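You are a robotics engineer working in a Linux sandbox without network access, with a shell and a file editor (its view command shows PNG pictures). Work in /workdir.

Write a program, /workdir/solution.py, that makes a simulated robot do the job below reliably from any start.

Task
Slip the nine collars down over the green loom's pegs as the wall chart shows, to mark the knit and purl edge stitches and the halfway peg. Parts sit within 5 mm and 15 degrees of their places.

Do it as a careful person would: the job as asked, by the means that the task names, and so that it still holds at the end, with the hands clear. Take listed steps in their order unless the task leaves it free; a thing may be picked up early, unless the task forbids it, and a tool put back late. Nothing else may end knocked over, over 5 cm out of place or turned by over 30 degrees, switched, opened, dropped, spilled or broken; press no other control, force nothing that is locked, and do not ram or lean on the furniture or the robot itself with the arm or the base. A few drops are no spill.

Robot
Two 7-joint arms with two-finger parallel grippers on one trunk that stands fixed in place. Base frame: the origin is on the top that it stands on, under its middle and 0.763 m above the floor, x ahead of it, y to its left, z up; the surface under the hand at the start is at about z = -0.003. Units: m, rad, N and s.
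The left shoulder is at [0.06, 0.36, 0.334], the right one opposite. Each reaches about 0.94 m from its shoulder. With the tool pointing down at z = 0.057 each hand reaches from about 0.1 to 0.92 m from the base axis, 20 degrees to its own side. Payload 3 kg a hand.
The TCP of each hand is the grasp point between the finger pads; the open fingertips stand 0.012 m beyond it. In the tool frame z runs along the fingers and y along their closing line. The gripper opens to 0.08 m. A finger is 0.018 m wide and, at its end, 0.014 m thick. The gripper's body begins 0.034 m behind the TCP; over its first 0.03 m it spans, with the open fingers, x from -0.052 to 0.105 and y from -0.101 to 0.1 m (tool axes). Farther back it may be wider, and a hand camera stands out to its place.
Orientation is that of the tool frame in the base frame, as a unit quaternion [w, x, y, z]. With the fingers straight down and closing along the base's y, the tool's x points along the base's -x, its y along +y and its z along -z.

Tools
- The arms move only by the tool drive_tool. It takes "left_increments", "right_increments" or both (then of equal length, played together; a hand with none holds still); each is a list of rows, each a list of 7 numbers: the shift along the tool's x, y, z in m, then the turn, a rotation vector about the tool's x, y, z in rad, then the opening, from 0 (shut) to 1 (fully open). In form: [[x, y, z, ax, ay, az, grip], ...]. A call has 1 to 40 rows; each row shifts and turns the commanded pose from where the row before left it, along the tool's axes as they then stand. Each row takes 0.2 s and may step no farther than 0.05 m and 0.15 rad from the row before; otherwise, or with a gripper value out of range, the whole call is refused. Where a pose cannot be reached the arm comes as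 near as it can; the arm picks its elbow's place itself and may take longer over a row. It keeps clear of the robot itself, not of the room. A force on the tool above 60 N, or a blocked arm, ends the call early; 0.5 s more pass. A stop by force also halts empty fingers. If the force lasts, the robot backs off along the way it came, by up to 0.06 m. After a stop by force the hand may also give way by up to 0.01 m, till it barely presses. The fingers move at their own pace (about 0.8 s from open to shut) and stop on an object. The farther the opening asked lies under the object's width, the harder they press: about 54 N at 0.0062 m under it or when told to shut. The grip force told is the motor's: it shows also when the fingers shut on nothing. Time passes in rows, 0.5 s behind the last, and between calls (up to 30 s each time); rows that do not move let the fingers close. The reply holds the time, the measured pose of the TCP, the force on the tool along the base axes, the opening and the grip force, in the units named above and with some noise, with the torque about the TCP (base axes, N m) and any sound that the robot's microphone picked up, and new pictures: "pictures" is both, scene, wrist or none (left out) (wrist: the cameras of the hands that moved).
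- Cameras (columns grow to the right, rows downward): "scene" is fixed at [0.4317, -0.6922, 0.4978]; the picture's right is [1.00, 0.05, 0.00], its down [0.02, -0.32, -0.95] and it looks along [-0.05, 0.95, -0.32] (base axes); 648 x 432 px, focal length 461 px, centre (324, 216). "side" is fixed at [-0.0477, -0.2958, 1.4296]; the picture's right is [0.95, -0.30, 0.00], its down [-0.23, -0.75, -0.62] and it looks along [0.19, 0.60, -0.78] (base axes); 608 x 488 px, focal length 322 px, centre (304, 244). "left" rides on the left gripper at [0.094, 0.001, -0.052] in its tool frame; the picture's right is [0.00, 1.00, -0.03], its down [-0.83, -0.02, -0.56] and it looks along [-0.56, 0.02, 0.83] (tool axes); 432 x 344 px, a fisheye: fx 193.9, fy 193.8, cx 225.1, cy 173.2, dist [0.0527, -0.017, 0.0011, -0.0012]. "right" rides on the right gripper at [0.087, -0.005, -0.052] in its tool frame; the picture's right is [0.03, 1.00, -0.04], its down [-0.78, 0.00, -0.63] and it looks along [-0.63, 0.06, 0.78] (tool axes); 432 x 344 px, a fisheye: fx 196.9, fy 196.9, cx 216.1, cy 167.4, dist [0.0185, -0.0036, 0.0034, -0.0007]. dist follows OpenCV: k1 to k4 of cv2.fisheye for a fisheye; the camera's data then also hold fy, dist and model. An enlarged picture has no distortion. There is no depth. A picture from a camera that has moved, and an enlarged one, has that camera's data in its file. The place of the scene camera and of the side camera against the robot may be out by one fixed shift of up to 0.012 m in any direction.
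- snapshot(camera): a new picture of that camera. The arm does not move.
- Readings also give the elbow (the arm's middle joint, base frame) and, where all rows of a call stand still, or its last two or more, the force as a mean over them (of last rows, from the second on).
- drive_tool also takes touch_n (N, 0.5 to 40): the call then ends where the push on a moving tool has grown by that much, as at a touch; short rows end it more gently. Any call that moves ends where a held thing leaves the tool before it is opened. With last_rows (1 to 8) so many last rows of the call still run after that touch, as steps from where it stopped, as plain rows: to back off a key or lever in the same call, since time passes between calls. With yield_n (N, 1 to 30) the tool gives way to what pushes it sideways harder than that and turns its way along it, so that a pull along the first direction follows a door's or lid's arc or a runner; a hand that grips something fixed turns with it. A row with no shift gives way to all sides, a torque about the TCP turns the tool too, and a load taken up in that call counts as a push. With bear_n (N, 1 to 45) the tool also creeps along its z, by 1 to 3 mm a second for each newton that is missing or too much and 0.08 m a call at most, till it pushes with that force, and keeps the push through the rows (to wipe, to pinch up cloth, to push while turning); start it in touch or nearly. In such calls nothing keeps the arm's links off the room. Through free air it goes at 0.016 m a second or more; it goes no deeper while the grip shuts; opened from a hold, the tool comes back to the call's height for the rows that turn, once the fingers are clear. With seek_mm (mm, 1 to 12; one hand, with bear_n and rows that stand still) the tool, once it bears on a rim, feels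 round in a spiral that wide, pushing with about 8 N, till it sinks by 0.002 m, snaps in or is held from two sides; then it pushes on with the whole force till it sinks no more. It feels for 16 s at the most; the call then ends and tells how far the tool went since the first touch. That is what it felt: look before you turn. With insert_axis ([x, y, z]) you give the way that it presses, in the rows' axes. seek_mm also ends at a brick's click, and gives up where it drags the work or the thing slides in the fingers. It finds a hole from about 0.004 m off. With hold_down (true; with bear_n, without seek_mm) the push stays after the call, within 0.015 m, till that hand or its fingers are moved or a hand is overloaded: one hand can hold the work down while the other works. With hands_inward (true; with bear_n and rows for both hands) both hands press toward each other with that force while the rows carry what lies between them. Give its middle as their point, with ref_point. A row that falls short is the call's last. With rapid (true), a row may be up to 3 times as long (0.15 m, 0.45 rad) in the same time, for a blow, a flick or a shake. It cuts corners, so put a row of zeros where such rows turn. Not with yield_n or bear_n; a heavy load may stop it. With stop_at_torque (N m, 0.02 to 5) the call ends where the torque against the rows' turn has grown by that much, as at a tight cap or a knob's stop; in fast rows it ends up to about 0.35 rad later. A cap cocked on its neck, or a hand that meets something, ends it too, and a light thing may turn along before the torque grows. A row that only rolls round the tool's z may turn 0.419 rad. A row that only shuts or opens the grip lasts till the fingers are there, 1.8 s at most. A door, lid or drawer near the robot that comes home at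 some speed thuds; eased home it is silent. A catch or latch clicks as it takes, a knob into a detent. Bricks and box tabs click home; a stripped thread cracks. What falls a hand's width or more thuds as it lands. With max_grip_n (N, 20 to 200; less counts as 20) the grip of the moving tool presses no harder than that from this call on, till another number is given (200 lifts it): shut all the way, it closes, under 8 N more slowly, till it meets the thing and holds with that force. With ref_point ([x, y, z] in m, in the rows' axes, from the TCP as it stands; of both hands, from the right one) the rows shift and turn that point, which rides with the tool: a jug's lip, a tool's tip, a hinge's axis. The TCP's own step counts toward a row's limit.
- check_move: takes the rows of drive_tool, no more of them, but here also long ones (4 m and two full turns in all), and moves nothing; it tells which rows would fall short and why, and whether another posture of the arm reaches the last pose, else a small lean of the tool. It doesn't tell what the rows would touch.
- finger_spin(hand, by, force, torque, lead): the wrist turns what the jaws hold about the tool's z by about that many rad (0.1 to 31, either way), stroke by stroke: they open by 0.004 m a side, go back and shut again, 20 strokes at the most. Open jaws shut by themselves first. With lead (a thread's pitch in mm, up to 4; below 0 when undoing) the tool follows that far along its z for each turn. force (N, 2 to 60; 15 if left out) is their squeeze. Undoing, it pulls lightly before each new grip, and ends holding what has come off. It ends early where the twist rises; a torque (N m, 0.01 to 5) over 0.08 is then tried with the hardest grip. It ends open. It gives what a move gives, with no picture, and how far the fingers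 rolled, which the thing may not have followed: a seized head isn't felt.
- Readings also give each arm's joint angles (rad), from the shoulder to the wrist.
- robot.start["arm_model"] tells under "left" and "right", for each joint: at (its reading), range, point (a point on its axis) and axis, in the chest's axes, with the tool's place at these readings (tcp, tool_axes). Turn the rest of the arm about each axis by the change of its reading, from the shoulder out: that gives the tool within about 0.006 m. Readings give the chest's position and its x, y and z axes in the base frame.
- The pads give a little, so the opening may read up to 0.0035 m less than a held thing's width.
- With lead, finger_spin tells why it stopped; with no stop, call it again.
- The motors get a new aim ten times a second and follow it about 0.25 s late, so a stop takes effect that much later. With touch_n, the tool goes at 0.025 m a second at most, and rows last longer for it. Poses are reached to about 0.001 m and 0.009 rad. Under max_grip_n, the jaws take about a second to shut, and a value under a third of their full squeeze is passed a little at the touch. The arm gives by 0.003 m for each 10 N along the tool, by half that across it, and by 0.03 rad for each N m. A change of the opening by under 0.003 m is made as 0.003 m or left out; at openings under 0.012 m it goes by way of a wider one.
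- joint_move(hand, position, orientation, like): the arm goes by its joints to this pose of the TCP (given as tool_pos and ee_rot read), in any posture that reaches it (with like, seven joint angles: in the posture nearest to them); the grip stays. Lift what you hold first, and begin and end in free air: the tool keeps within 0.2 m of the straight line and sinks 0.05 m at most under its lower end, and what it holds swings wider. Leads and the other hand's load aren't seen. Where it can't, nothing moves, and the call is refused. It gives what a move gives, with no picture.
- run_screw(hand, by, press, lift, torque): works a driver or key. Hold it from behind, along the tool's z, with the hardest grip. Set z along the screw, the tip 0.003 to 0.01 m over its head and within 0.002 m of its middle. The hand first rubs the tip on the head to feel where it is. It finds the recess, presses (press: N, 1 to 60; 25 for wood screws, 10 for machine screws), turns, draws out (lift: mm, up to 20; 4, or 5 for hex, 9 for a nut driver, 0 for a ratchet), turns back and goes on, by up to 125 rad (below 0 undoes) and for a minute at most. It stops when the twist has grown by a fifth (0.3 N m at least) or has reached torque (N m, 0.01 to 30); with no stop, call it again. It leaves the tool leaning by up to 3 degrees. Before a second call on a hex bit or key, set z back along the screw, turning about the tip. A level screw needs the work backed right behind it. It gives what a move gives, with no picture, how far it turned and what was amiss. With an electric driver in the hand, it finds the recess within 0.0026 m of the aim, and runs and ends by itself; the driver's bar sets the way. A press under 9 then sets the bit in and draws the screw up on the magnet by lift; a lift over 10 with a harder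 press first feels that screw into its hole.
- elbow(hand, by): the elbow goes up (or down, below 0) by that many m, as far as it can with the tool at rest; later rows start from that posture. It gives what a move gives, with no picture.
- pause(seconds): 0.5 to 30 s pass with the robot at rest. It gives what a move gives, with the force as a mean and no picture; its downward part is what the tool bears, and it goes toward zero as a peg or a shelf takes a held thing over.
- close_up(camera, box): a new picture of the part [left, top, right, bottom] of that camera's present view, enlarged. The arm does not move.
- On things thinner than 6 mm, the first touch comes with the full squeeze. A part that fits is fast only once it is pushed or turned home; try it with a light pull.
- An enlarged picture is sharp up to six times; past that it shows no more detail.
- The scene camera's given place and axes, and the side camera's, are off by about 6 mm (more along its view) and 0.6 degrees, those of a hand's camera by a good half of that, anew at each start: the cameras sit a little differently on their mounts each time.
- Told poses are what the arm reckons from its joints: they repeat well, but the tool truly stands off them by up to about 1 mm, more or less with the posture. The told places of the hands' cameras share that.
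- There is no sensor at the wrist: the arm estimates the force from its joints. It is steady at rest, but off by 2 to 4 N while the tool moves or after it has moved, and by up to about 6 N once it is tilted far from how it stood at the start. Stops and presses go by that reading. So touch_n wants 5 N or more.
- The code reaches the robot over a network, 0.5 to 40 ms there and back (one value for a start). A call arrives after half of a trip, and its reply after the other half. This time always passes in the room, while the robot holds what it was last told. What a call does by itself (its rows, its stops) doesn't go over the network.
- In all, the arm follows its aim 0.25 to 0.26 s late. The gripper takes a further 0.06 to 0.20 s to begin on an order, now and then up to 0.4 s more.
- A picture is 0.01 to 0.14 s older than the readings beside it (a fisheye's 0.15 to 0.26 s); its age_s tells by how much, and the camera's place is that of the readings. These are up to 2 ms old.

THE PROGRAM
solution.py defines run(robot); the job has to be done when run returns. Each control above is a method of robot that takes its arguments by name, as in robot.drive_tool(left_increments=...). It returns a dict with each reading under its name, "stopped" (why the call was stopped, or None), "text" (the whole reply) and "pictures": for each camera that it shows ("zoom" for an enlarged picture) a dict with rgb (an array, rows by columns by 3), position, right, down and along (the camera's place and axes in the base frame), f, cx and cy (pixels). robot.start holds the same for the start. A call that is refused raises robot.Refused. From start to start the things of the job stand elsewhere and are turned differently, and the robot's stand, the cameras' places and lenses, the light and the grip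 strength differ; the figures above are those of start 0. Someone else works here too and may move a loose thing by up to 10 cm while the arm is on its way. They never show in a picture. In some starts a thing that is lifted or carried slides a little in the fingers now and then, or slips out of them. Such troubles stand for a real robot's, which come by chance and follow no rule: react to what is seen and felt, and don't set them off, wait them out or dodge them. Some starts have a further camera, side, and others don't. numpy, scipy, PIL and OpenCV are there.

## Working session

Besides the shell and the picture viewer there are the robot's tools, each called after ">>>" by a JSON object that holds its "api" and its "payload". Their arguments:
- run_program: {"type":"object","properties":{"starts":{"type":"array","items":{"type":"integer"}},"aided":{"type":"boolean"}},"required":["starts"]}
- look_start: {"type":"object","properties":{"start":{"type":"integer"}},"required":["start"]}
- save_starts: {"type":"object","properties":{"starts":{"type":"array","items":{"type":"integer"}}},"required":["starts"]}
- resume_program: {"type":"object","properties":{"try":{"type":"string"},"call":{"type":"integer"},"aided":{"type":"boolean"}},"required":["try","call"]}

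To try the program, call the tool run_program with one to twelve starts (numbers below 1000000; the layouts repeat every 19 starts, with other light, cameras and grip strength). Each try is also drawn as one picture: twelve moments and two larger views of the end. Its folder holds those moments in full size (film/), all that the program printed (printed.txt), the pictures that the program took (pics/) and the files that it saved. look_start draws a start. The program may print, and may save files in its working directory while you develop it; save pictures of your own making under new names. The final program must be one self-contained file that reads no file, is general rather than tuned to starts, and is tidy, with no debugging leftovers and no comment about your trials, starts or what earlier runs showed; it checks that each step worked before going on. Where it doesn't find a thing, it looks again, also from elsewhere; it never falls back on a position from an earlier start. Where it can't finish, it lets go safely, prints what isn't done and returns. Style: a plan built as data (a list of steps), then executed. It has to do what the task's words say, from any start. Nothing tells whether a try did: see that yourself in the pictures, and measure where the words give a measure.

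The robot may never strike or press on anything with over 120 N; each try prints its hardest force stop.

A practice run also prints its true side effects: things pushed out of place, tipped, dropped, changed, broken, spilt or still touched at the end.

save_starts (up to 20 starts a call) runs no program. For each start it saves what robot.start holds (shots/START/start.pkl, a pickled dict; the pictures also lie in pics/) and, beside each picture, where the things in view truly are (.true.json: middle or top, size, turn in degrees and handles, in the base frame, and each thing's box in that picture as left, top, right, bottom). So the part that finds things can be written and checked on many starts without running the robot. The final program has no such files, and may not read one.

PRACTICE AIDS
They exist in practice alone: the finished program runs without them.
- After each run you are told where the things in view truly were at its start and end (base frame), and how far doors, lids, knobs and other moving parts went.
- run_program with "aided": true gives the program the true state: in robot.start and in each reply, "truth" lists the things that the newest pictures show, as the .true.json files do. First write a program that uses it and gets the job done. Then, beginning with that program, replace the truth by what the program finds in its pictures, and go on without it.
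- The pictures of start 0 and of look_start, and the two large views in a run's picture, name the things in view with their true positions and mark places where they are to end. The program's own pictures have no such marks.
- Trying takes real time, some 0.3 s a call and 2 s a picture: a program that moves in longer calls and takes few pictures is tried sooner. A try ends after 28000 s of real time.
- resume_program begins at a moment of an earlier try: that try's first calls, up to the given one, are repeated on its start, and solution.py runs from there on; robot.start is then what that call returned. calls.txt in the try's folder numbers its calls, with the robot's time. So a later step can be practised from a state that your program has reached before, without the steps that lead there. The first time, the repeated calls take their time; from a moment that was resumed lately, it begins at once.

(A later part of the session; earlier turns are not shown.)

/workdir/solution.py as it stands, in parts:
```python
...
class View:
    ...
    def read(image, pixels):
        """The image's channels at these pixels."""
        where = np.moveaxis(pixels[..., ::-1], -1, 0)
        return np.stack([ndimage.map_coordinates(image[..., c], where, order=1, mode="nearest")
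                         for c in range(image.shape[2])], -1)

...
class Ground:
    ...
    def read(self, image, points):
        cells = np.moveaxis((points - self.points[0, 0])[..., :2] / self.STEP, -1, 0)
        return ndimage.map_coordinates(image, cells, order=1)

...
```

```bash
cd /workdir && cat src/p3*.py src/p4*.py src/p5*.py
```

```text
# ---------------------------------------------------------------- the loom and the stand

@dataclass
class Placing:
    """Where a flat shape lies, how it is turned and how large it is."""
    centre: np.ndarray
    yaw: float
    scale: float

    def points(self, shape):
        return self.centre + self.scale * shape @ turn([0, 0, self.yaw])[:, :2].T


class Loom(Placing):
    """The loom; its centre is at the height of the peg heads."""

    @property
    def heads(self):
        return self.points(PLACES)

    @property
    def foot_z(self):
        return self.centre[2] - HEAD_Z * self.scale

    @property
    def rails(self):
        """Points along the middle of the rails' tops."""
        points = self.points(np.r_[PLACES, (PLACES + np.roll(PLACES, 1, 0)) / 2])
        return points + (RAIL_Z - HEAD_Z) * self.scale * UP

    @property
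    def webs(self):
        """Points on the tops of the webs that join the loom's tips to its middle."""
        web = np.linspace(PLACES[HALF - 2:HALF + 1, None], PLACES[33:40], 8).reshape(-1, 2)
        return self.points(np.r_[web, -web]) + (WEB_Z - HEAD_Z) * self.scale * UP

    def seat(self, peg):
        """The middle of a collar that is right down on this peg."""
        return self.heads[peg] + (RAIL_Z + COLLAR_H / 2 - HEAD_Z) * self.scale * UP

    def fitted(self, measured, rescale):
        """The loom that lies best on the measured heads {place: point}."""
        seen = np.array(list(measured.values()))
        model, flat = PLACES[list(measured)] @ [1, 1j], seen[:, :2] @ [1, 1j]
        spread = model - model.mean()
        gain = np.vdot(spread, flat) / np.vdot(spread, spread)
        gain = gain if rescale else gain / abs(gain) * self.scale
        centre = flat.mean() - gain * model.mean()
        return Loom(np.array([centre.real, centre.imag, np.median(seen[:, 2])]),
                    float(np.angle(gain)), float(abs(gain)))

    def around(self, point, reach):
        return [int(i) for i in np.flatnonzero(norm((self.heads - point)[:, :2]) < reach)]


class Stand(Placing):
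    """The collar stand; its centre is on its top."""

    @property
    def pins(self):
        return self.points(PINS) + (PIN_Z - STAND_Z) * self.scale * UP

    @property
    def top(self):
        grid = np.meshgrid(np.linspace(-0.5, 0.5, 56), np.linspace(-0.5, 0.5, 23))
        return self.points(STAND_SIZE * np.stack(grid, -1).reshape(-1, 2))

    def covers(self, point, margin):
        offset = (point - self.centre) @ turn([0, 0, self.yaw])
        return (abs(offset[:2]) < self.scale * STAND_SIZE / 2 + margin).all()

    def outline(self):
        corners = self.points(STAND_SIZE / 2 * [(1, 1), (-1, 1), (-1, -1), (1, -1)])
        return joined([(np.linspace(a, b, count), np.tile(unit(b - a), (count, 1)))
                       for a, b, count in zip(corners, np.roll(corners, -1, 0), (50, 25) * 2)])

    def pin_outline(self):
        radius, angles = 0.85 * PIN_R * self.scale, np.arange(12) * np.pi / 6
        return joined([arc(pin, radius, *np.eye(3)[:2], angles) for pin in self.pins])

    def refined(self, views):
        """The stand laid on its edges in closer views, turned so that its pins match, or None."""
        def stand(x):
            return Stand(at_height(x, self.centre[2]), x[2], self.scale)

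        def match(candidate):
            return agreement(views, lambda view: candidate.pin_outline())

        x = fit_outline(views, lambda view, x: stand(x).outline(), [*self.centre[:2], self.yaw],
                        [4 * MM, 4 * MM, 0.05], (15, 8, 3))
        best = max(stand(x), stand(x + [0, 0, np.pi]), key=match)
        return best if match(best) > 0.25 else None

    def tracked(self, views, place):
        """The stand shifted to where close views of a place show its edges and pins."""
        points, tangents = joined([self.outline(), self.pin_outline()])
        near = norm(points - place) < 0.033
        if near.sum() < 30:
            return self
        shift, match = best_shift(views, lambda view: (points[near], tangents[near]),
                                  [6 * MM, 6 * MM, 1.2 * MM], 0.4 * MM)
        return replace(self, centre=self.centre + shift * [1, 1, 0]) if match > 0.5 else self


class Ground:
    """A wide view laid flat on a level plane."""
    STEP = 2.5 * MM

    def __init__(self, view, z):
        self.points = at_height(view.place, z) + lattice([0.4, 0.55, 0], self.STEP)[:, :, 0]
        sight = (self.points - view.place) @ view.tool
        self.seen = view.shows(self.points) & (-sight[..., 0] < 2 * sight[..., 2])
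        tone = view.tones(self.points)
        self.red, self.green, self.blue = np.moveaxis(tone - np.median(tone[self.seen], 0), -1, 0)

    @cached_property
    def room(self):
        """Per cell: how far the bare table top extends around it."""
        tint = cv2.blur(np.hypot(self.red - self.green, self.blue - self.green), (3, 3))
        bare = (tint < 0.25) & (ndimage.gaussian_gradient_magnitude(self.green, 1) < 0.05)
        return ndimage.distance_transform_edt(bare & self.seen) * self.STEP

    def read(self, image, points):
        cells = np.moveaxis((points - self.points[0, 0])[..., :2] / self.STEP, -1, 0)
        return ndimage.map_coordinates(image, cells, order=1)

    def locate(self, mask, shape, weights, scales):
        """Centre, yaw and scale at which weighted points cover the mask best, and how well."""
        wide, fine = (cv2.GaussianBlur(np.float32(mask & self.seen), (0, 0), s) for s in (3, 1.5))
        half, guesses = int(1.2 * norm(shape).max() / self.STEP), []
        for yaw in np.radians(np.arange(-180, 0, 3)):
            for scale in scales:
                cells = Placing(np.zeros(3), yaw, scale / self.STEP).points(shape)[:, :2]
                kernel = np.zeros((2 * half + 1, 2 * half + 1), np.float32)
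                np.add.at(kernel, tuple(np.rint(cells + half).astype(int).T), weights)
                cover = cv2.filter2D(wide, -1, kernel, borderType=cv2.BORDER_CONSTANT)
                centre = self.points.reshape(-1, 3)[cover.argmax()]
                guesses.append((cover.max(), [*centre[:2], yaw, scale]))

        def miss(x, image):
            return -weights @ self.read(image, Placing(at_height(x, 0), *x[2:]).points(shape))

        x = np.array(max(guesses)[1])
        for image in (wide, fine):
            simplex = np.vstack([x, x + np.diag([0.004, 0.004, 0.02, 0.02])])
            best = optimize.minimize(miss, x, args=(image,), method="Nelder-Mead",
                                     options={"initial_simplex": simplex})
            x = best.x
        return x[:2], x[2], x[3], -best.fun


def find_loom(view, table_z):
    """The rough place of the green loom in a wide view from above, or None."""
    ground = Ground(view, table_z + RAIL_Z)
    green = ground.green - ground.blue > np.maximum(0.3, 3 * (ground.red - ground.green))
    weights = np.ones(COUNT) / COUNT
    centre, yaw, scale, cover = ground.locate(green, PLACES, weights, (0.92, 1, 1.08))
    if cover < 0.55 or not 0.8 < scale < 1.2:
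        return None
    return Loom(at_height(centre, table_z + HEAD_Z * scale), yaw, scale)


def find_stand(view, loom, table_z):
    """The rough place of the brown stand near the loom in a wide view from above, or None."""
    scale, z = loom.scale, table_z + STAND_Z * loom.scale
    ground = Ground(view, z)
    brown = (ground.red - ground.green > 0.08) & (ground.red - ground.blue > 0.12)
    brown &= (ground.green < -0.15) & (ground.points[..., 0] > 0)
    brown &= norm(ground.points - loom.centre) < 0.42
    shape = lattice([*STAND_SIZE / 2 + 12 * MM, 0], 3 * MM).reshape(-1, 3)[:, :2]
    inside = (abs(shape) < STAND_SIZE / 2).all(1)
    weights = inside / inside.sum() - ~inside / (~inside).sum()
    centre, yaw, _, cover = ground.locate(brown, shape, weights, [scale])
    return Stand(at_height(centre, z), yaw, scale) if cover > 0.45 else None


def peg_near(views, head, scale):
    """The shift to the likeliest peg right by this head, and its match."""
    return best_shift(views, lambda view: peg_outline(view, head, scale),
                      [1.8 * MM, 1.8 * MM, 1.2 * MM], 0.3 * MM)


def places_at(end):
    """The places on both sides of the tip peg that comes before this end place."""
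    return [(end + i) % COUNT for i in range(-6, 6)]


def measure_pegs(views, loom, end, reach):
    """The heads {place: point} that all views show at one end, within reach of the loom's.

    The rails' pegs look alike when counted one off; the tip peg settles which is which.
    """
    heads, scale, places = loom.heads, loom.scale, places_at(end)
    shifts = lattice(reach, 1 * MM).reshape(-1, 3)
    weights, match = {end: 0, (end - 1) % COUNT: 3}, 0
    for view, place in product(views, places):
        slack = round(0.8 * MM * view.picture["f"] / norm(heads[place] - view.place))
        outline = peg_outline(view, heads[place], scale)
        match = match + weights.get(place, 1) * view.match(outline, shifts, slack)
    heads, measured = heads + shifts[match.argmax()], {}
    for place in places:
        shift, match = peg_near(views, heads[place], scale)
        head = fit_outline(views, lambda view, x: peg_outline(view, x, scale, stem=False),
                           heads[place] + shift, [1 * MM] * 3, (3, 2))
        worst = min(agreement([view], lambda v: peg_outline(v, head, scale)) for view in views)
        if match > 0.5 and worst > 0.3:
            measured[place] = head
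    return measured if peg_near(views, heads[end - 1], scale)[1] > 0.35 else {}


# ---------------------------------------------------------------- the collars

CIRCLE = np.arange(24) * np.pi / 12
SIDE_ON = 1.15  # from this slant on, a collar's hole no longer shows
POSES = [UP, *(heading(a) for a in np.arange(10) * np.pi / 10),
         *(unit(heading(a) + UP) for a in np.arange(10) * np.pi / 5)]


@dataclass(eq=False)
class Collar:
    """A collar's pose, with its colour and its outline's match once it has been measured."""
    centre: np.ndarray
    axis: np.ndarray
    scale: float
    colour: str = None
    match: float = 0.0

    @property
    def upright(self):
        return abs(self.axis[2]) > np.cos(0.3)

    @property
    def half_height(self):
        return self.extent(UP) / 2

    def extent(self, direction):
        cos = min(abs(self.axis @ direction), 1.0)
        return self.scale * (COLLAR_H * cos + 2 * COLLAR_R * np.sqrt(1 - cos ** 2))

    def overlaps(self, other):
        return norm((other.centre - self.centre)[:2]) < 7.5 * MM

    def resting_at(self, view, z):
        """The collar moved along the line of sight till it rests on a surface of this height."""
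        sight = self.centre - view.place
        drop = z + self.half_height - view.place[2]
        return replace(self, centre=view.place + sight * drop / sight[2])

    def facing(self, view):
        """Its axis and its radius toward the camera, the direction across, and the view's slant."""
        eye = unit(view.place - self.centre)
        axis = self.axis if self.axis @ eye > 0 else -self.axis
        near = unit(eye - (eye @ axis) * axis)
        return axis, near, np.cross(axis, near), np.arccos(min(eye @ axis, 1.0))

    def outline(self, view, slant=None):
        """Its silhouette and, unless the slant is side-on, its near face with the hole."""
        axis, near, across, own_slant = self.facing(view)
        slant = own_slant if slant is None else slant
        radius, half = COLLAR_R * self.scale, COLLAR_H * self.scale / 2 * axis
        front = np.linspace(-1.35, 1.35, 14)
        parts = [arc(self.centre + half, radius, -near, across, front),
                 arc(self.centre - half, radius, near, across, front)]
        along = np.linspace(-0.8, 0.8, 9 if slant > 0.6 else 3)[:, None] * half
        parts += [(self.centre + side * radius * across + along, np.tile(axis, (len(along), 1)))
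                  for side in (-1, 1)]
        if slant < SIDE_ON:
            parts += [arc(self.centre + half, radius, near, across, front[1::2]),
                      arc(self.centre + half, MOUTH_R * self.scale, near, across, CIRCLE)]
        return joined(parts)

    def surface(self, view):
        """Points on its near face, or on its side where that shows more."""
        axis, near, across, slant = self.facing(view)
        half = COLLAR_H * self.scale / 2 * axis
        if slant < 0.8:
            return arc(self.centre + half, 0.84 * COLLAR_R * self.scale, near, across, CIRCLE)[0]
        return joined([arc(self.centre + part * half, COLLAR_R * self.scale, near, across,
                           np.linspace(-0.7, 0.7, 8)) for part in (-0.6, 0, 0.6)])[0]

    def tint(self, views, enough=0.5):
        """The colour of its surface in these views, if enough of it has that of a collar."""
        tones = np.concatenate([view.tones(self.surface(view)) for view in views])
        red, blue = tones[:, 0] - tones[:, 1], tones[:, 2] - tones[:, 1]
        if np.mean((blue > 0.25) & (blue > red) & (red > 0)) > enough:
            return "purple"
        if np.mean((red > 0.35) & (red - blue > 0.7)) > enough:
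            return "orange"
        return "white" if np.mean((abs(red) < 0.22) & (abs(blue + 0.11) < 0.29)) > 0.5 else None

    def blending(self, view):
        """On how many sides its own tone goes on beyond it, as with a pattern and not a thing."""
        around = np.stack([arc(self.centre, radius, *view.axes[:2], CIRCLE)[0]
                           for radius in np.linspace(1.5, 2.7, 10) * COLLAR_R * self.scale])
        unlike = norm(view.tones(around) - np.median(view.tones(self.surface(view)), 0))
        return np.mean(unlike.min(0) < 0.2)

    def stands_out(self, views):
        return self.match > 0.63 or np.mean([self.blending(view) for view in views]) < 0.36

    def support(self, view):
        """How well its outline lies on edges; its weakest side, or its hole, counts half."""
        pixels, _, doubled = view.trace(self.outline(view))
        hits = (view.read(view.directions, pixels) * doubled).sum(-1)
        bearings = unit(pixels - view.project(self.centre))
        sides = np.exp(6 * bearings @ bearings.T)
        weakest = (sides @ hits / sides.sum(1)).min()
        if self.facing(view)[3] < SIDE_ON:
            weakest = min(weakest, hits[-len(CIRCLE):].mean())
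        return (hits.mean() + weakest) / 2

    def refined(self, views):
        """The collar laid on the nearest edges; only several views can change its height."""
        _, near, across, _ = self.facing(views[0])

        def collar(x):
            return Collar(self.centre + x[:3], unit(self.axis + x[3] * near + x[4] * across),
                          self.scale)

        rise, searches = (MM, (6, 4, 2)) if len(views) > 1 else (0.1 * MM, (4, 3, 2))
        slants = {view: self.facing(view)[3] for view in views}
        found = collar(fit_outline(views, lambda view, x: collar(x).outline(view, slants[view]),
                                   np.zeros(5), [MM, MM, rise, 0.1, 0.1], searches))
        return replace(found, colour=found.tint(views),
                       match=float(np.mean([found.support(view) for view in views])))


def likeliest(views, guesses):
    """The collar that fits the views best, from one rough guess for each of POSES."""
    others = sorted(guesses[1:], key=lambda guess: -guess.match)[:2]
    upright, *others = (guess.refined(views) for guess in [guesses[0], *others])
    other = max(others, key=lambda collar: collar.match)
    return other if other.match > upright.match + 0.1 else upright


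def find_collars(view, centre, scale):
    """The collars that a view from above shows on the level around centre."""
    shifts, peaks, found = lattice([20 * MM, 20 * MM, 0], 0.4 * MM)[:, :, 0], [], []
    for middle in centre + lattice([0.08, 0.08, 0], 0.04).reshape(-1, 3):
        match = np.max([view.match(Collar(middle, axis, scale).outline(view), shifts)
                        for axis in POSES], 0) * view.shows(middle + shifts, 12)
        best = (match > 0.45) & (match == ndimage.maximum_filter(match, 15))
        peaks += zip(match[best], middle + shifts[best])
    for _, place in sorted(peaks, key=lambda peak: -peak[0])[:40]:
        if all(norm(place - other.centre) > 7 * MM for other in found):
            collar = measure_collar([view], place, [2.5 * MM, 2.5 * MM, 0], scale)
            if collar:
                found.append(collar)
    return found


def measure_collar(views, place, reach, scale, enough=0.33):
    """The collar that the views show within reach of the place, or None."""
    guesses = []
    for axis in POSES:
        shift, match = best_shift(views, Collar(place, axis, scale).outline, reach, 0.5 * MM)
        guesses.append(Collar(place + shift, axis, scale, match=match))
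    collar = likeliest(views, guesses)
    return collar if collar.colour and collar.match > enough else None


def colour_on(views, seat, scale):
    """The colour of the collar that is down at this seat on a peg, or None."""
    shift, match = best_shift(views, Collar(seat + MM * UP, UP, scale).outline,
                              [1.6 * MM, 1.6 * MM, 3.2 * MM], 0.4 * MM)
    collar = Collar(seat + MM * UP + shift, UP, scale).refined(views)
    off = collar.centre - seat
    down = match > 0.4 and norm(off[:2]) < 3 * MM and off[2] < 6 * MM
    return collar.tint(views, enough=0.3) if down else None


def measure_hold(view, held, gap):
    """How far a collar held upright has shifted and leans in the fingers, and the match."""
    centre, closing, found = view.tcp + view.tool @ held.centre, view.tool[:, 1], []
    scale = 0.96 * held.scale  # its rounded edges shorten the silhouette
    flattening = 1 - min((gap + 0.5 * MM) / (2 * COLLAR_R * scale), 1)
    for lean in np.linspace(-0.6, 0.6, 13):
        axis = view.tool @ [np.sin(lean), 0, np.cos(lean)]
        points, tangents = Collar(centre, axis, scale).outline(view, SIDE_ON)
        aside = (points - centre) @ closing
        points -= flattening * aside[:, None] * closing
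        free = abs(aside) < 0.85 * COLLAR_R * scale
        shift, match = drift(view, (points[free], tangents[free]), [0.6 * MM, 5 * MM])
        found.append((shift, lean, match))
    return max(found, key=lambda fit: fit[2] - 0.2 * abs(fit[1]))


def hangs_on_pad(view, held, gap):
    """Whether a collar that was held upright has gone along with one of the opened fingers."""
    aside = np.array([0, gap / 2 - COLLAR_R * held.scale, 0])
    fits = (measure_hold(view, replace(held, centre=held.centre + side * aside), gap)
            for side in (1, -1))
    return any(match > 0.72 and norm(shift) < 2.5 * MM for shift, _, match in fits)


# ---------------------------------------------------------------- room for the fingers

@dataclass
class Grasp:
    """A pose of the upright tool around a collar."""
    tcp: np.ndarray
    yaw: float
    span: float   # of the collar between the fingers, as it lies
    width: float  # once the fingers have turned it straight
    merit: float
    firm: bool = True


def posts(tops, radius):
    """Obstacles as upright posts: rows of x, y, the top's z and the radius."""
    return np.c_[np.reshape(tops, (-1, 3)), np.full(len(tops), radius)]


def clearance(obstacles, tcp, yaw, span, width):
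    """The least room between the obstacles and the fingers as they close from span to width."""
    x, y, z = ((obstacles[:, :3] - tcp) @ tool_axes(yaw)).T
    inner = (width - SQUEEZES[0]) / 2
    outer = (span + PLAY) / 2 + FINGER_THICK + 0.5 * np.maximum(-z - 5 * MM, 0)
    beyond = np.stack([abs(x) - FINGER_HALF_WIDTH, np.maximum(inner - abs(y), abs(y) - outer)], -1)
    distance = norm(np.maximum(beyond, 0)) + np.minimum(beyond.max(-1), 0)
    return np.min(distance - obstacles[:, 3], initial=4 * MM)


def plan_grasp(arm, collar, obstacles, offsets, wanted_yaw, avoided_yaws=()):
    """The roomiest grasp with the collar at one of these offsets along the tool's x, or None.

    Offsets near the first are preferred. A collar that is not upright is gripped across its
    axis or, failing that, by its faces.
    """
    foot = collar.centre[2] - collar.half_height
    z = max(foot + TIP_LIFT, collar.centre[2] - 2.5 * MM) + TIP_Z
    distance = norm(obstacles[:, :2] - collar.centre[:2])
    near = obstacles[(3.5 * MM < distance) & (distance < 0.05) & (obstacles[:, 2] > foot + 4 * MM)]
    grasps = []
    for yaw in arm.yaws(collar.centre, 93):
        span = width = 2 * COLLAR_R * collar.scale
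        cost = 0.15 * MM * abs(yaw - wanted_yaw)
        cost += 2 * MM * sum(abs(np.sin(yaw - avoided)) < 0.25 for avoided in avoided_yaws)
        if not collar.upright:
            closing = heading(yaw + np.pi / 2)
            askew, span = abs(collar.axis @ closing), collar.extent(closing)
            width = width if askew < 0.45 else COLLAR_H * collar.scale
            cost += np.interp(askew, [0, 0.45, 0.8, 1], [0, 6.5 * MM, 6.5 * MM, 4.5 * MM])
        for offset in offsets:
            tcp = at_height(collar.centre + offset * heading(yaw), z)
            room = clearance(near, tcp, yaw, span, width)
            if room > -2.5 * MM and arm.allows(tcp, yaw):
                merit = min(room, 3 * room - 2 * MM) - cost - 0.4 * abs(offset - offsets[0])
                merit -= max(abs(offset) - 4.5 * MM, 0)  # only the pads' edges would hold it
                grasps.append(Grasp(tcp, yaw, span, width, merit))
    return max(grasps, key=lambda grasp: grasp.merit, default=None)


def plan_pinch(arm, collar, z, *around):
    """A grasp of what a collar between the rails shows above the height z, or None.

    It either brings the collar out or squeezes it through to the table.
    """
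    if collar.centre[2] + collar.half_height < z + 1 * MM:
        return None
    top = Collar(collar.centre, UP, 0.85 * collar.scale)
    top.centre = at_height(collar.centre, z - TIP_LIFT + top.half_height)
    grasp = plan_grasp(arm, top, *around)
    if not grasp or grasp.merit < -4 * MM:
        return None
    span = collar.extent(heading(grasp.yaw + np.pi / 2))
    return replace(grasp, span=span, merit=grasp.merit - 20 * MM, firm=False)
```

```bash
cd /workdir && sed -n 1,300p src/p6*.py
```

```text
# ---------------------------------------------------------------- the job

OVERVIEWS = np.array([(0.39, 0.1, 0.28), (0.36, 0.0, 0.33), (0.43, 0.17, 0.33)])
PARKING, RESTING = np.array([(0.36, 0.63, 0.45), (0.44, 0.12, 0.2)])
SWINGS = (0.0, 0.6, -0.6, 1.1, -1.1)


def end_of(peg):
    return HALF if abs(peg - HALF) < HALF / 2 else 0


def pegs_at(end):
    return [peg for peg in CHART if end_of(peg) == end]


class Job:
    """What is known of the table, and the actions on it."""

    def __init__(self, robot):
        self.arms = [Arm(robot, name) for name in ("left", "right")]
        self.setback_kinds = Failed, robot.Refused, ValueError, cv2.error
        self.arm = self.loom = self.stand = self.ground = None
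        self.surveyed, self.table_z = False, np.inf
        self.fresh_end = None  # the loom's end (place 0 or HALF) that this arm measured last
        self.marks = {}        # peg of the chart -> colour of the collar seen down on it
        self.checked = set()   # the loom's ends looked over since anything was last handled
        self.loose = []        # collars seen elsewhere
        self.stations = []     # places not yet searched for collars
        self.suspects = []     # places where a collar may just have been left
        self.misses = []       # place and yaw of grasps that did not work
        self.held = None       # the collar between the fingers, in the tool frame
        self.aside = np.zeros(3)  # how far the loom has been moved to uncover collars
        self.setbacks = 0

    @property
    def swing(self):
        """After each setback, things are looked at from another side."""
        return SWINGS[self.setbacks % len(SWINGS)]

    @property
    def overview(self):
        return OVERVIEWS[self.setbacks % len(OVERVIEWS)], 0.0, 0.5

    @property
    def travel_z(self):
        """The TCP's height at which a held collar clears the pegs."""
        return self.loom.centre[2] + 26 * MM if self.loom else 0.06

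    def is_marked(self, peg):
        return self.marks.get(peg) == COLOURS[CHART[peg]]

    def is_checked(self, end):
        return end in self.checked

    def is_loom_back(self):
        return norm(self.aside) < 5 * MM

    def seated(self, pegs):
        return [Collar(self.loom.seat(peg), UP, self.loom.scale, self.marks[peg]) for peg in pegs]

    def is_placed(self, collar):
        return any(map(collar.overlaps, self.seated(filter(self.is_marked, CHART))))

    def is_by_rail(self, collar):
        """Whether the collar lies down in the loom's slot or close beside the loom."""
        low = collar.centre[2] < self.loom.foot_z + 14 * MM
        return low and bool(self.loom.around(collar.centre, 30 * MM))

    def is_real(self, collar, views):
        """Whether it is a thing that rests on something, and not a print, a pattern or a key."""
        height = collar.centre[2] - collar.half_height - self.table_z
        rests = (height < 2.5 * MM or self.loom.around(collar.centre, 35 * MM)
                 or self.stand and self.stand.covers(collar.centre, 15 * MM))
        return height > -4 * MM and (rests or collar.match > 0.55) and collar.stands_out(views)

    def in_bounds(self, point, margin=0.0):
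        """Whether a collar can have got here, from the stand or on its way to the pegs."""
        areas = [(self.loom, 0.19), (self.stand, 0.23) if self.stand else (self.loom, 0.35)]
        near = any(norm((point - thing.centre)[:2]) < reach + margin for thing, reach in areas)
        return near and 0 < point[0] < self.loom.centre[0] + 0.13 + margin

    def obstacles(self, collar):
        """All that may be in the fingers' way, but for this collar."""
        loom, scale = self.loom, self.loom.scale
        tops = [loom.seat(peg) + COLLAR_H / 2 * UP for peg in self.marks]
        parts = [posts(loom.heads[1:] + HEAD_R * UP, HEAD_R * scale), posts(tops, COLLAR_R * scale),
                 posts(loom.rails, RAIL_R * scale), posts(loom.webs, 0.75 * RAIL_R * scale)]
        if self.stand:
            parts += [posts(self.stand.pins, PIN_R * scale), posts(self.stand.top, 0.0)]
        for other in self.others(collar):
            radius = (1 if other.upright else 1.2) * COLLAR_R * scale
            parts.append(posts([other.centre + 12 * MM * UP], radius))
        return np.concatenate(parts)

    def others(self, collar):
        """The loose collars that were seen well, but for this one."""
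        return [other for other in self.loose if other is not collar and other.match > 0.5]

    # ------------------------------------------------------------ choosing an arm

    def park(self, arm):
        if arm is self.arm:
            arm.travel(*self.overview)
        arm.travel(PARKING * [1, arm.side, 1], 0.8 * arm.side)

    def arm_for(self, point, *later):
        """The arm that best reaches the point and, if it can, the later ones too."""
        return min(self.arms, key=lambda arm: (
            arm.strain(point) > 0.04,
            sum(map(arm.strain, [point, *later])) + 0.02 * (arm is not self.arm)))

    def use(self, arm):
        """Work with this arm from now on, with the other out of the way."""
        if arm is not self.arm:
            self.park(next(other for other in self.arms if other is not arm))
            self.arm, self.fresh_end = arm, None
            arm.travel(*self.overview)
        if not arm.calibrated:
            arm.travel(*self.overview)
            arm.calibrate()

    # ------------------------------------------------------------ looking

    def survey(self):
        """Find the loom, the stand and the collars on and around the stand."""
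        self.use(self.arm or min(self.arms, key=lambda arm: norm(arm.tcp - OVERVIEWS[0])))
        self.arm.opening = FULL_GAP
        self.arm.travel(*self.overview)
        view = self.arm.snapshot()
        rough = find_loom(view, self.loom.foot_z if self.loom else -3 * MM)
        if not rough:
            raise Failed("the loom is not in sight")
        self.use(self.arm_for(rough.heads[HALF], rough.heads[0]))
        self.measure_loom(rough)
        self.ground = Ground(view, self.table_z)
        self.stand = find_stand(view, self.loom, self.table_z)
        base = self.stand or self.loom
        middle = at_height(base.centre, self.table_z + 10 * MM)
        grid = lattice([0.3, 0.3, 0], 0.15).reshape(-1, 3) + [0.075, 0, 0]
        grid = middle + grid[norm(grid).argsort()] @ turn([0, 0, -base.yaw])
        views = [self.look_down(place) for place in grid[:2]]
        self.stand, self.loose = self.stand and self.stand.refined(views), []
        if not self.stand and self.setbacks < len(OVERVIEWS):
            raise Failed("the stand is not in sight")
        for view, place in zip(views, grid):
            self.note_collars(view, place)
        for place in self.suspects:
            if norm((grid[:2] - place)[:, :2]).min() > 0.06:
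                self.search(at_height(place, middle[2]))
        ends = [at_height(self.loom.heads[places_at(end)].mean(0), middle[2]) for end in (0, HALF)]
        self.stations, self.suspects, self.surveyed = [*grid[:2], *ends, *grid[2:]], [], True

    def view_end(self, loom, end, reach, swing):
        """Views of one end of the loom, and the peg heads measured in them."""
        middle = loom.heads[places_at(end)].mean(0) - 12 * MM * UP
        for extra in (0.0, 0.35):
            views = self.arm.look_twice(middle, 0.06, swing + extra)
            heads = measure_pegs(views, loom, end, reach)
            if len(heads) >= 7:
                return views, heads
        raise Failed("the loom's pegs are not where they were expected")

    def measure_loom(self, rough):
        """Measure both ends of the loom and tell them apart by the missing peg at the arrow."""
        heads, pegged = {}, {}
        for end in (HALF, 0):
            views, seen = self.view_end(rough, end, [14 * MM] * 3, self.swing)
            head = rough.fitted(seen, rescale=False).heads[end]
            _, pegged[end] = peg_near(views, head, rough.scale)
            heads |= seen
        if abs(pegged[0] - pegged[HALF]) < 0.17 or min(pegged.values()) > 0.45:
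            raise Failed("it is unclear which end of the loom bears the arrow")
        loom = rough.fitted(heads, rescale=True)
        misfits = [norm((loom.heads[place] - head)[:2]) for place, head in heads.items()]
        if np.mean(misfits) > 1.2 * MM:
            raise Failed("the loom's two ends do not fit together")
        loom.yaw += np.pi * (pegged[0] > pegged[HALF])
        self.loom, self.fresh_end = loom, None
        if loom.foot_z < self.table_z + 2 * MM:  # else it has come to lie on something
            self.table_z = loom.foot_z

    def inspect(self, end, expected=()):
        """Measure one end of the loom and note its collars; the expected pegs must show marked."""
        unseen, reach = set(expected), [6 * MM, 6 * MM, 3 * MM]
        for swing in SWINGS[:3]:
            views, heads = self.view_end(self.loom, end, reach, self.swing + swing)
            if 0 in heads:
                raise Failed("the loom is not where it was")
            self.loom, self.fresh_end = self.loom.fitted(heads, rescale=False), end
            for peg in pegs_at(end):
                colour = colour_on(views, self.loom.seat(peg), self.loom.scale)
                if colour:
                    self.marks[peg] = colour
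                if colour and self.is_marked(peg):
                    unseen.discard(peg)
            if not unseen:
                return
        for peg in filter(self.is_marked, unseen):
            del self.marks[peg]
        raise Failed(f"the right collar does not show on pegs {sorted(unseen)}")

    def look_down(self, place):
        if self.arm.strain(place) > 0.1:
            self.use(self.arm_for(place))
        return self.arm.look_down(place, self.swing)

    def search(self, place):
        """Look for collars around a place, keeping the hand off the things behind the loom."""
        if self.in_bounds(place, 0.06):
            place = np.minimum(place, [self.loom.centre[0] + 0.05, np.inf, np.inf])
            with suppress(OutOfReach):
                self.note_collars(self.look_down(place), place)

    def note_collars(self, view, place):
        """Add the collars that a view from above shows around a place to the loose ones."""
        loom = self.loom
        for seen in find_collars(view, place, loom.scale):
            collar = seen.resting_at(view, self.table_z + STAND_Z * loom.scale)
            on_stand = self.stand and self.stand.covers(collar.centre, 1 * MM)
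            if not on_stand and not loom.around(collar.centre, 12 * MM):
                collar = seen.resting_at(view, self.table_z)
            twins = [other for other in self.loose if other.overlaps(collar)]
            new = not self.is_placed(collar) and all(twin.match < collar.match for twin in twins)
            if new and self.in_bounds(collar.centre):
                self.add_loose(collar)

    def add_loose(self, collar):
        self.loose = [collar, *(other for other in self.loose if not other.overlaps(collar))]

    def look_closely(self, guess):
        """Replace a loose collar by what two close views show of it; returns that, or None."""
        self.loose.remove(guess)
        try:
            views = self.arm.look_twice(guess.centre, 0.036, self.swing)
        except OutOfReach:
            return None
        collar = measure_collar(views, guess.centre, [7 * MM, 7 * MM, 13 * MM], guess.scale)
        self.stand = self.stand and self.stand.tracked(views, guess.centre)
        if not collar and self.is_by_rail(guess):  # the rails may hide it but from right above
            views = [self.look_down(guess.centre)]
            collar = measure_collar(views, guess.centre, [4 * MM, 4 * MM, 0], guess.scale, 0.47)
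        if not collar or self.is_placed(collar) or not self.is_real(collar, views):
            return None
        self.add_loose(collar)
        return collar

    def choose(self, colour, peg):
        """Find and measure a loose collar of this colour, with the arm for it in use."""
        head = self.loom.heads[peg]

        def rank(collar):
            arm = self.arm_for(collar.centre, head)
            grasp = self.grasp_for(arm, collar)
            merit = grasp.merit if grasp else -1.0
            in_the_way = bool(self.loom.around(collar.centre, 15 * MM))
            return (merit > -2 * MM, collar.match > 0.45, in_the_way, arm is self.arm,
                    collar.upright, merit)

        passed = []
        while True:
            choices = [c for c in self.loose if c.colour == colour and c not in passed]
            if choices:
                guess = max(choices, key=rank)
                self.use(self.arm_for(guess.centre, head))
                collar = self.look_closely(guess)
                if collar and collar.colour == colour:
                    if self.grasp_for(self.arm, collar):
                        return collar
                    passed.append(collar)
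            elif self.stations:
                self.search(self.stations.pop(0))
            elif any(map(self.is_by_rail, passed)):
                return max(filter(self.is_by_rail, passed), key=lambda collar: collar.match)
            else:
                raise Failed(f"no loose {colour} collar is in sight and in reach")

    def hold_in(self, view):
        """Where the held collar's lower mouth is in the tool frame; fails unless it is upright."""
        shift, lean, match = measure_hold(view, self.held, self.arm.gap)
        if match < 0.42:
            raise Failed("the collar does not show between the fingers")
        if norm(shift) > 2.2 * MM or abs(lean) > 0.25:
            raise Failed("the collar has moved between the fingers")
        slide = shift @ view.tool * [0.6, 1, 2]  # it slides down more readily than sideways
        return self.held.centre + slide + [0, 0, COLLAR_H * self.held.scale / 2]

    # ------------------------------------------------------------ handling

    def grasp_for(self, arm, collar):
        offsets = MM * np.array([0 if collar.upright else -2.5, 0, -2.5, 2.5, -4.5, 4.5, -6.5, 6.5])
        avoided = [yaw for place, yaw in self.misses if norm((place - collar.centre)[:2]) < 6 * MM]
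        if len(avoided) > 1 and self.is_by_rail(collar):
            return None
        around = self.obstacles(collar), offsets, arm.bearing(collar.centre)
        grasp = plan_grasp(arm, collar, *around, avoided)
        if grasp or avoided or not self.loom.around(collar.centre, 20 * MM):
            return grasp
        return plan_pinch(arm, collar, self.loom.rails[0, 2], *around)
```

```bash
cd /workdir && sed -n 301,600p src/p6*.py; cat dev/wrap.py dev/slot.py
```

```text
    def pick(self, collar):
        """Grip a collar lightly and lift it clear."""
        arm, grasp = self.arm, self.grasp_for(self.arm, collar)
        if not grasp:
            raise Failed("the collar is out of reach")
        self.misses.append((collar.centre, grasp.yaw))
        self.checked.clear()
        arm.opening = grasp.span + PLAY
        arm.travel(at_height(grasp.tcp, self.travel_z), grasp.yaw)
        if arm.lower(grasp.tcp) > 3 * MM:
            raise Failed("the fingers met something beside the collar")
        for squeeze in SQUEEZES:
            if arm.grip(grasp.width - squeeze):
                break
            arm.grip(grasp.span + PLAY)
        else:
            raise Failed("the fingers do not feel the collar")
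        self.held = replace(collar, centre=(collar.centre - arm.tcp) @ arm.axes * [1, 0, 1],
                            axis=collar.axis @ arm.axes)
        self.loose = [other for other in self.loose if other is not collar]
        self.carry(arm.rise, self.travel_z)
        if collar.upright:
            self.hold_in(arm.look_at_hold(self.held))
        self.misses.pop()

    def carry(self, move, *target):
        """Make a move with the held collar; where the hold wavers, go on only if it is back."""
        for _ in range(TRIES):
            with suppress(Slipped):
                return move(*target)
            if not self.arm.settles(pressing=True):
                break
        raise Failed("the collar slipped in the fingers")

    def release_on_peg(self):
        """Let go of the collar; if it hangs on a pad, open wider and wipe it off on the rail."""
        arm, loom = self.arm, self.loom
        arm.grip(2 * COLLAR_R * loom.scale + RELEASE_PLAY)
        held, self.held = self.held, None
        arm.rise(loom.centre[2] + 8 * MM)
        if hangs_on_pad(arm.look_at_hold(held), held, arm.gap):
            arm.grip(arm.opening + 3 * MM)
            arm.lower(at_height(arm.aim, loom.rails[0, 2] + TIP_Z))
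        arm.rise(self.travel_z)
        arm.opening += RELEASE_PLAY  # the jaws make only large changes exactly

    def slip_on(self, peg):
        """Carry the held collar to a peg, slip it well down over the head and let go."""
        arm, loom = self.arm, self.loom
        head, pegs = loom.heads[peg], posts(loom.heads[1:], HEAD_R * loom.scale)
        grasp = plan_grasp(arm, Collar(head - 10 * MM * UP, UP, loom.scale), pegs,
                           self.held.centre[:1], arm.yaw)
        if not grasp:
            raise Failed(f"peg {peg} is out of reach")
        self.carry(arm.travel, at_height(grasp.tcp, self.travel_z), grasp.yaw)
        view = arm.look(head + 4 * MM * UP, 0.036)
        mouth = self.hold_in(view)
        in_view = [i for i in loom.around(head, 0.036)
                   if i and (loom.heads[i] - head) @ heading(grasp.yaw) < 5 * MM]
        shift, match = drift(view, joined([peg_outline(view, loom.heads[i], loom.scale)
                                           for i in in_view]), [3 * MM, 3 * MM])
        if match < 0.3 or norm(shift) > 2.5 * MM:
            raise Failed("the loom is not where it was")
        head += shift + drift(view, peg_outline(view, head + shift, loom.scale), [0.6 * MM] * 2)[0]
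        down = head - 14 * MM * UP - view.tool @ mouth
        if arm.lower(down) > 4 * MM and arm.lower(down, pace=1 * MM) > 11 * MM:
            raise Failed(f"the collar does not go over peg {peg}")
        self.release_on_peg()

    def free_spots(self, tilt, taker):
        """Bare spots in reach of the taker, each with a yaw of the hand, the best first."""
        arm, ground, below = self.arm, self.ground, at_height(self.arm.aim, self.table_z)
        spots = below + lattice([0.36, 0.42, 0], 0.015).reshape(-1, 3)
        spots = np.array([spot for spot in spots if 0.1 < spot[0] < self.loom.centre[0] + 0.05
                          and max(arm.strain(spot), taker.strain(spot)) < 0.03
                          and self.in_bounds(spot, -0.02)])
        things = KDTree(self.obstacles(None)[:, :2])

        def room(points, enough):
            bare = np.minimum(ground.read(ground.room, points), enough)
            return np.minimum(bare, things.query(points[:, :2])[0] - 6 * MM)

        options, bearings = [], np.array([arm.bearing(spot) for spot in spots])
        for swing in np.linspace(-1.4, 1.4, 9):
            yaws = bearings + swing
            merit = room(spots, 0.04) - 0.05 * norm(spots - arm.aim) - MM * abs(yaws - arm.yaw)
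            if tilt:
                merit += room(spots + 0.078 * np.array([heading(yaw) for yaw in yaws]), 0.03)
            options += zip(merit, spots, yaws)
        for _, spot, yaw in sorted(options, key=lambda option: -option[0]):
            if arm.allows(spot, yaw) and arm.allows(spot, yaw, tilt):
                yield spot, yaw

    def set_down(self, tilt, taker):
        """Put the held collar on a free spot of the table, with the hand so tilted."""
        for spot, yaw in islice(self.free_spots(tilt, taker), 0, 150, 3):
            axes = tool_axes(yaw, tilt)
            collar = replace(self.held, centre=axes @ self.held.centre, axis=axes @ self.held.axis)
            tip, box, body = HAND_CORNERS @ axes[2]
            z = spot[2] + MM - min(collar.centre[2] - collar.half_height, tip, box)
            if self.loom.around(spot + 0.06 * heading(yaw), 0.12):
                z = max(z, self.loom.centre[2] + 6 * MM - body)
            tcp = at_height(spot - collar.centre, z)
            above = at_height(tcp, self.travel_z), yaw, tilt
            if self.arm.can_take([above, (tcp, yaw, tilt)]):
                self.carry(self.arm.travel, *above)
                self.arm.lower(tcp)
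                self.arm.grip(self.arm.opening + 2 * RELEASE_PLAY)
                self.held = None
                if tilt:  # a collar that clings to a pad falls once the hand is upright again
                    self.arm.go([(self.arm.aim + 3 * MM * UP, yaw, 0.0)])
                    self.arm.rest()
                self.arm.rise(self.travel_z)
                return
        raise Failed("there is no free spot on the table")

    def lay_ready(self, taker):
        """Put the held collar down, on its face if it can be turned, and find it there again."""
        lying = abs(self.held.axis @ tool_axes(0, RIGHTING_TILT)[2]) > abs(self.held.axis[2]) + 0.2
        self.set_down(RIGHTING_TILT if lying else 0.0, taker)
        self.search(at_height(self.arm.tcp, self.table_z + 5 * MM))

    def move_loom(self, shift):
        """Lift the loom by the two pegs at its middle and set it down so far aside.

        While a collar could be under it, it is let go just above the table, not pressed down.
        """
        self.use(self.arm_for(self.loom.centre))
        self.inspect(0)
        self.checked.clear()
        arm, loom = self.arm, self.loom
        spare = 0.0 if all(map(self.is_marked, CHART)) else 1.7 * COLLAR_R * loom.scale
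        across = 2 * (loom.heads[MIDDLE_PEG] - loom.centre)
        tcp = at_height(loom.centre, loom.rails[0, 2] + TIP_LIFT + TIP_Z)
        bearing = arm.bearing(tcp)
        yaw = min((yaw for yaw in arm.yaws(tcp, 93) if arm.allows(tcp + shift, yaw)),
                  key=lambda yaw: abs(unit(across) @ heading(yaw)) + 0.03 * abs(yaw - bearing))
        arm.opening = wide = norm(across) + 14 * MM
        arm.travel(at_height(tcp, self.travel_z), yaw)
        if arm.lower(tcp) > 3 * MM:
            raise Failed("the fingers met something on the loom")
        try:
            arm.grip(norm(across) - MM)
            if arm.gap < norm(across):
                raise Failed("the fingers do not hold the loom")
            arm.go([(place + 35 * MM * UP, yaw, 0.0) for place in (tcp, tcp + shift)], 4 * MM)
        finally:
            arm.lower(at_height(arm.aim, tcp[2] + spare))
            arm.grip(wide)
            moved = at_height(arm.tcp - tcp, 0)
            self.loom, self.aside = replace(loom, centre=loom.centre + moved), self.aside + moved
        arm.rise(self.travel_z)
        self.survey()

    def best_loom_shift(self, collar, ground):
        """A shift of the loom that leaves room to grip the collar and covers little else."""
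        arm, loom, obstacles = self.arm, self.loom, self.obstacles(collar)
        body = KDTree(np.r_[loom.rails, loom.webs][:, :2])

        def room(points, shift=0.0):
            return body.query((points - shift)[..., :2])[0]

        clutter = ground.points[ground.seen & (ground.room == 0)]
        clutter = clutter[abs(room(clutter) - 0.065) < 0.04]

        def frees(shift):
            return (room(collar.centre, shift) > max(room(collar.centre) + 8 * MM, 24 * MM)
                    and (not self.stand or room(self.stand.top, shift).min() > 11 * MM)
                    and arm.strain(loom.centre + shift) < 0.03)

        def cost(shift):
            covered = np.sqrt(np.maximum(1 - room(clutter, shift) / 0.02, 0).sum()) * Ground.STEP
            buried = sum(room(other.centre, shift) < 16 * MM for other in self.others(collar))
            grasp = plan_grasp(arm, collar, obstacles + [*shift, 2 * MM], [0.0], arm.yaw)
            merit = grasp.merit if grasp else -12 * MM
            return norm(shift) + 8 * covered + 0.015 * buried - 5 * merit

        places = lattice([0.09, 0.09, 0], 5 * MM).reshape(-1, 3)
        shifts = list(filter(frees, places[norm(places) < 0.09] - self.aside))
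        if not shifts:
            raise Failed("there is no room to move the loom away from the collar")
        return min(shifts, key=cost)

    def uncover(self, collar):
        """Move the loom away from a collar that lies in its slot or too close beside it."""
        self.use(self.arm_for(self.loom.centre))
        arm, above = self.arm, self.loom.centre + 0.29 * UP
        arm.travel(*arm.vantage(above, 0.16, -arm.bearing(above), tilt=0.5, sides=[0])[0])
        shift = self.best_loom_shift(collar, Ground(arm.snapshot(), self.table_z))
        self.suspects, self.misses = [collar.centre], []
        self.move_loom(shift)

    # ------------------------------------------------------------ the steps of the plan

    def mark(self, peg):
        """Get a collar of the chart's colour down on the peg."""
        colour = COLOURS[CHART[peg]]
        for _ in range(STEP_TRIES):
            if self.is_marked(peg):
                return
            if peg in self.marks:
                wrong, = self.seated([peg])
                del self.marks[peg]
                self.pick(wrong)
                self.lay_ready(self.arm)
            collar, head = self.choose(colour, peg), self.loom.heads[peg]
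            grasp = self.grasp_for(self.arm, collar)
            if not grasp:
                self.uncover(collar)
                continue
            if not collar.upright or not grasp.firm or self.arm.strain(head) > 0.04:
                self.pick(collar)
                self.lay_ready(self.arm_for(head) if collar.upright else self.arm)
                continue
            if self.fresh_end != end_of(peg):
                self.inspect(end_of(peg))
            if peg not in self.marks:
                self.pick(collar)
                self.slip_on(peg)
                self.inspect(end_of(peg), [peg])
        if not self.is_marked(peg):
            raise Failed(f"no {colour} collar came to stand upright within reach")

    def put_loom_back(self):
        if not self.is_loom_back():
            self.move_loom(-self.aside)

    def check(self, end):
        """See that the collars at this end of the loom are still down on their pegs."""
        self.inspect(end, list(filter(self.is_marked, pegs_at(end))))
        self.checked.add(end)

    def get_clear(self):
        """Lift the hand, and put down what it may still hold."""
        if self.arm:
            self.arm.rise(self.travel_z)
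            self.suspects = self.suspects[-2:] + [self.arm.tcp]
        if self.held:
            self.set_down(0.0, self.arm)
            self.suspects.append(self.arm.tcp)

    def attempt(self, step):
        """Carry out a step; after a setback, try again with a fresh look at everything."""
        for _ in range(STEP_TRIES if self.setbacks < PATIENCE else 1):
            try:
                if not self.surveyed:
                    self.get_clear()
                    self.survey()
                step.action(self, *step.arguments)
                return
            except self.setback_kinds as reason:
                print(f"Setback ({step.text}): {reason}")
                self.setbacks, self.surveyed = self.setbacks + 1, False

    def withdraw(self):
        """End with empty hands, well above the table."""
        for _ in range(TRIES):
            try:
                self.get_clear()
                if self.arm:
                    self.arm.travel(RESTING, 0.0, 0.5)
                return
            except self.setback_kinds as reason:
                print(f"Setback (withdrawing): {reason}")


@dataclass
class Step:
    text: str
    action: callable
    test: callable
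    arguments: tuple = ()

    def is_done(self, job):
        return self.test(job, *self.arguments)


PLAN = [
    *(Step(f"{kind} collar on peg {peg}", Job.mark, Job.is_marked, (peg,))
      for peg, kind in CHART.items()),
    Step("loom back in its place", Job.put_loom_back, Job.is_loom_back),
    Step("check of the halfway peg", Job.check, Job.is_checked, (HALF,)),
    Step("check of the edge pegs", Job.check, Job.is_checked, (0,)),
]


def run(robot):
    job = Job(robot)
    for step in PLAN * ROUNDS:
        if not step.is_done(job):
            job.attempt(step)
    job.withdraw()
    undone = [step.text for step in PLAN if not step.is_done(job)]
    if undone:
        print("Not done: " + "; ".join(undone))
    else:
        print("All nine collars are down on their pegs.")


import pickle as _pk
_LOG=[]; _V={}
def _pack(a):
    if isinstance(a,View):
        if not hasattr(a,'_p'):
            p={k:v for k,v in a.picture.items() if k!='rgb'}
            a._p=('VIEW',cv2.imencode('.png',a.rgb)[1],p,a.place,a.axes,a.tcp,a.tool)
        return a._p
    if isinstance(a,(Collar,Placing,Grasp)): return ('OBJ',type(a).__name__,dict(vars(a)))
    if isinstance(a,(list,tuple)): return [_pack(x) for x in a]
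    if isinstance(a,(Arm,Job)): return getattr(a,'name','job')
    if isinstance(a,np.ndarray): return a.copy()
    return a
def _hook(owner,name,extra=None):
    f=owner[name] if isinstance(owner,dict) else getattr(owner,name)
    def g(*a,**k):
        if name=='measure_collar' and len(a[0])==1: return f(*a,**k)
        if name=='drift' and a[2][1]==5*MM: return f(*a,**k)
        e=[name,_pack(a),'FAILED',None]; _LOG.append(e)
        try: r=f(*a,**k)
        except Failed as x: e[2]='FAILED '+str(x); raise
        e[2]=_pack(r); e[3]=extra and extra(*a); return r
    if isinstance(owner,dict): owner[name]=g
    else: setattr(owner,name,g)
for _n in 'find_loom find_stand measure_pegs find_collars measure_collar colour_on measure_hold drift hangs_on_pad'.split(): _hook(globals(),_n)
_st=lambda a,*_:(a.gap,a.reading[a.name+'_gripper_force'],a.reading['time_s'],a.tcp,a.yaw,a.tilt,a.reading.get(a.name+'_joint angles'))
for _n in 'lower grip'.split(): _hook(Arm,_n,_st)
for _n in 'pick slip_on set_down survey park grasp_for move_loom'.split(): _hook(Job,_n)
_fo=Arm.follow
def _f(self,w,*a,**k):
    r=_fo(self,w,*a,**k)
    if r: _LOG.append(['stop',[self.name,w[-1],self.tcp,self.reading['text']],str(r),None])
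    return r
Arm.follow=_f
PATIENCE=7; ROUNDS=2
_run=run
def run(robot):
    try: _run(robot)
    finally:
        import resource; u=resource.getrusage(resource.RUSAGE_SELF); _LOG.append(['usage',[],(u.ru_maxrss//1024,round(u.ru_utime)),None]); _pk.dump(_LOG,open('log.pkl','wb'))


PATIENCE=6
_so=Job.slip_on; _n=0
def _s(self,peg):
    global _n
    if peg==3 and _n<1:
        _n+=1; a=self.arm; h=self.loom.heads
        k=int(self.loom.centre[0]*1e7)%3
        p=[(h[2]+h[135])/2,(h[5]+h[132])/2,(h[1]+h[136])/2][k]
        self.carry(a.travel,at_height(p,a.aim[2]),a.yaw); a.lower(at_height(p,p[2]+.017)); o=a.opening; a.grip(o+.008); a.opening=o; a.rise(self.travel_z)
        _LOG.append(['DROP',[p],None,None]); print('drop at',p.round(3))
    _so(self,peg)
Job.slip_on=_s
```

```bash
cd /workdir && cat src/p*.py > solution.py && cp solution.py solution_v4.py && python3 -c "
import ast,sys
s=open('solution.py').read()
t=ast.parse(s)
print(max(map(len,s.splitlines())), len(s.splitlines()))
import re,collections
names=collections.Counter(re.findall(r'[A-Za-z_]\w*',s))
defs=[n.name for n in ast.walk(t) if isinstance(n,(ast.FunctionDef,ast.ClassDef))]
defs+=[n.id for n in ast.walk(t) if isinstance(n,ast.Name) and isinstance(n.ctx,ast.Store)]
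defs+=[n.attr for n in ast.walk(t) if isinstance(n,ast.Attribute) and isinstance(n.ctx,ast.Store)]
for n in ast.walk(t):
    if isinstance(n,(ast.Import,ast.ImportFrom)): defs+=[a.asname or a.name for a in n.names]
print([d for d in set(defs) if names[d]<2])
"; grep -n "open(\|pickle\|truth" solution.py; ls shots | head -50; cat dev/fin.py
```

```text
100 1563
['run']
0
1
10
11
12
13
14
15
16
17
18
19
2
3
4
5
6
7
8
9
import sys,glob,cv2,numpy as np
from vis0 import save
ims=[]
for run in sys.argv[1:]:
    fs=sorted(glob.glob(run+'/pics/*zoom.png'),key=lambda f:int(f.split('/')[-1].split('_')[0]))
    for f in (fs[-3],fs[-1]):
        im=cv2.imread(f)[...,::-1]; im=np.clip(255*(im/255.)**.6*1.1,0,255).astype(np.uint8)
        im=cv2.resize(im[60:420,36:396],(200,200),interpolation=cv2.INTER_AREA); cv2.putText(im,run.split('start')[1],(3,14),0,.5,(255,0,0)); ims.append(im)
save('v/a.png',ims,6)
```

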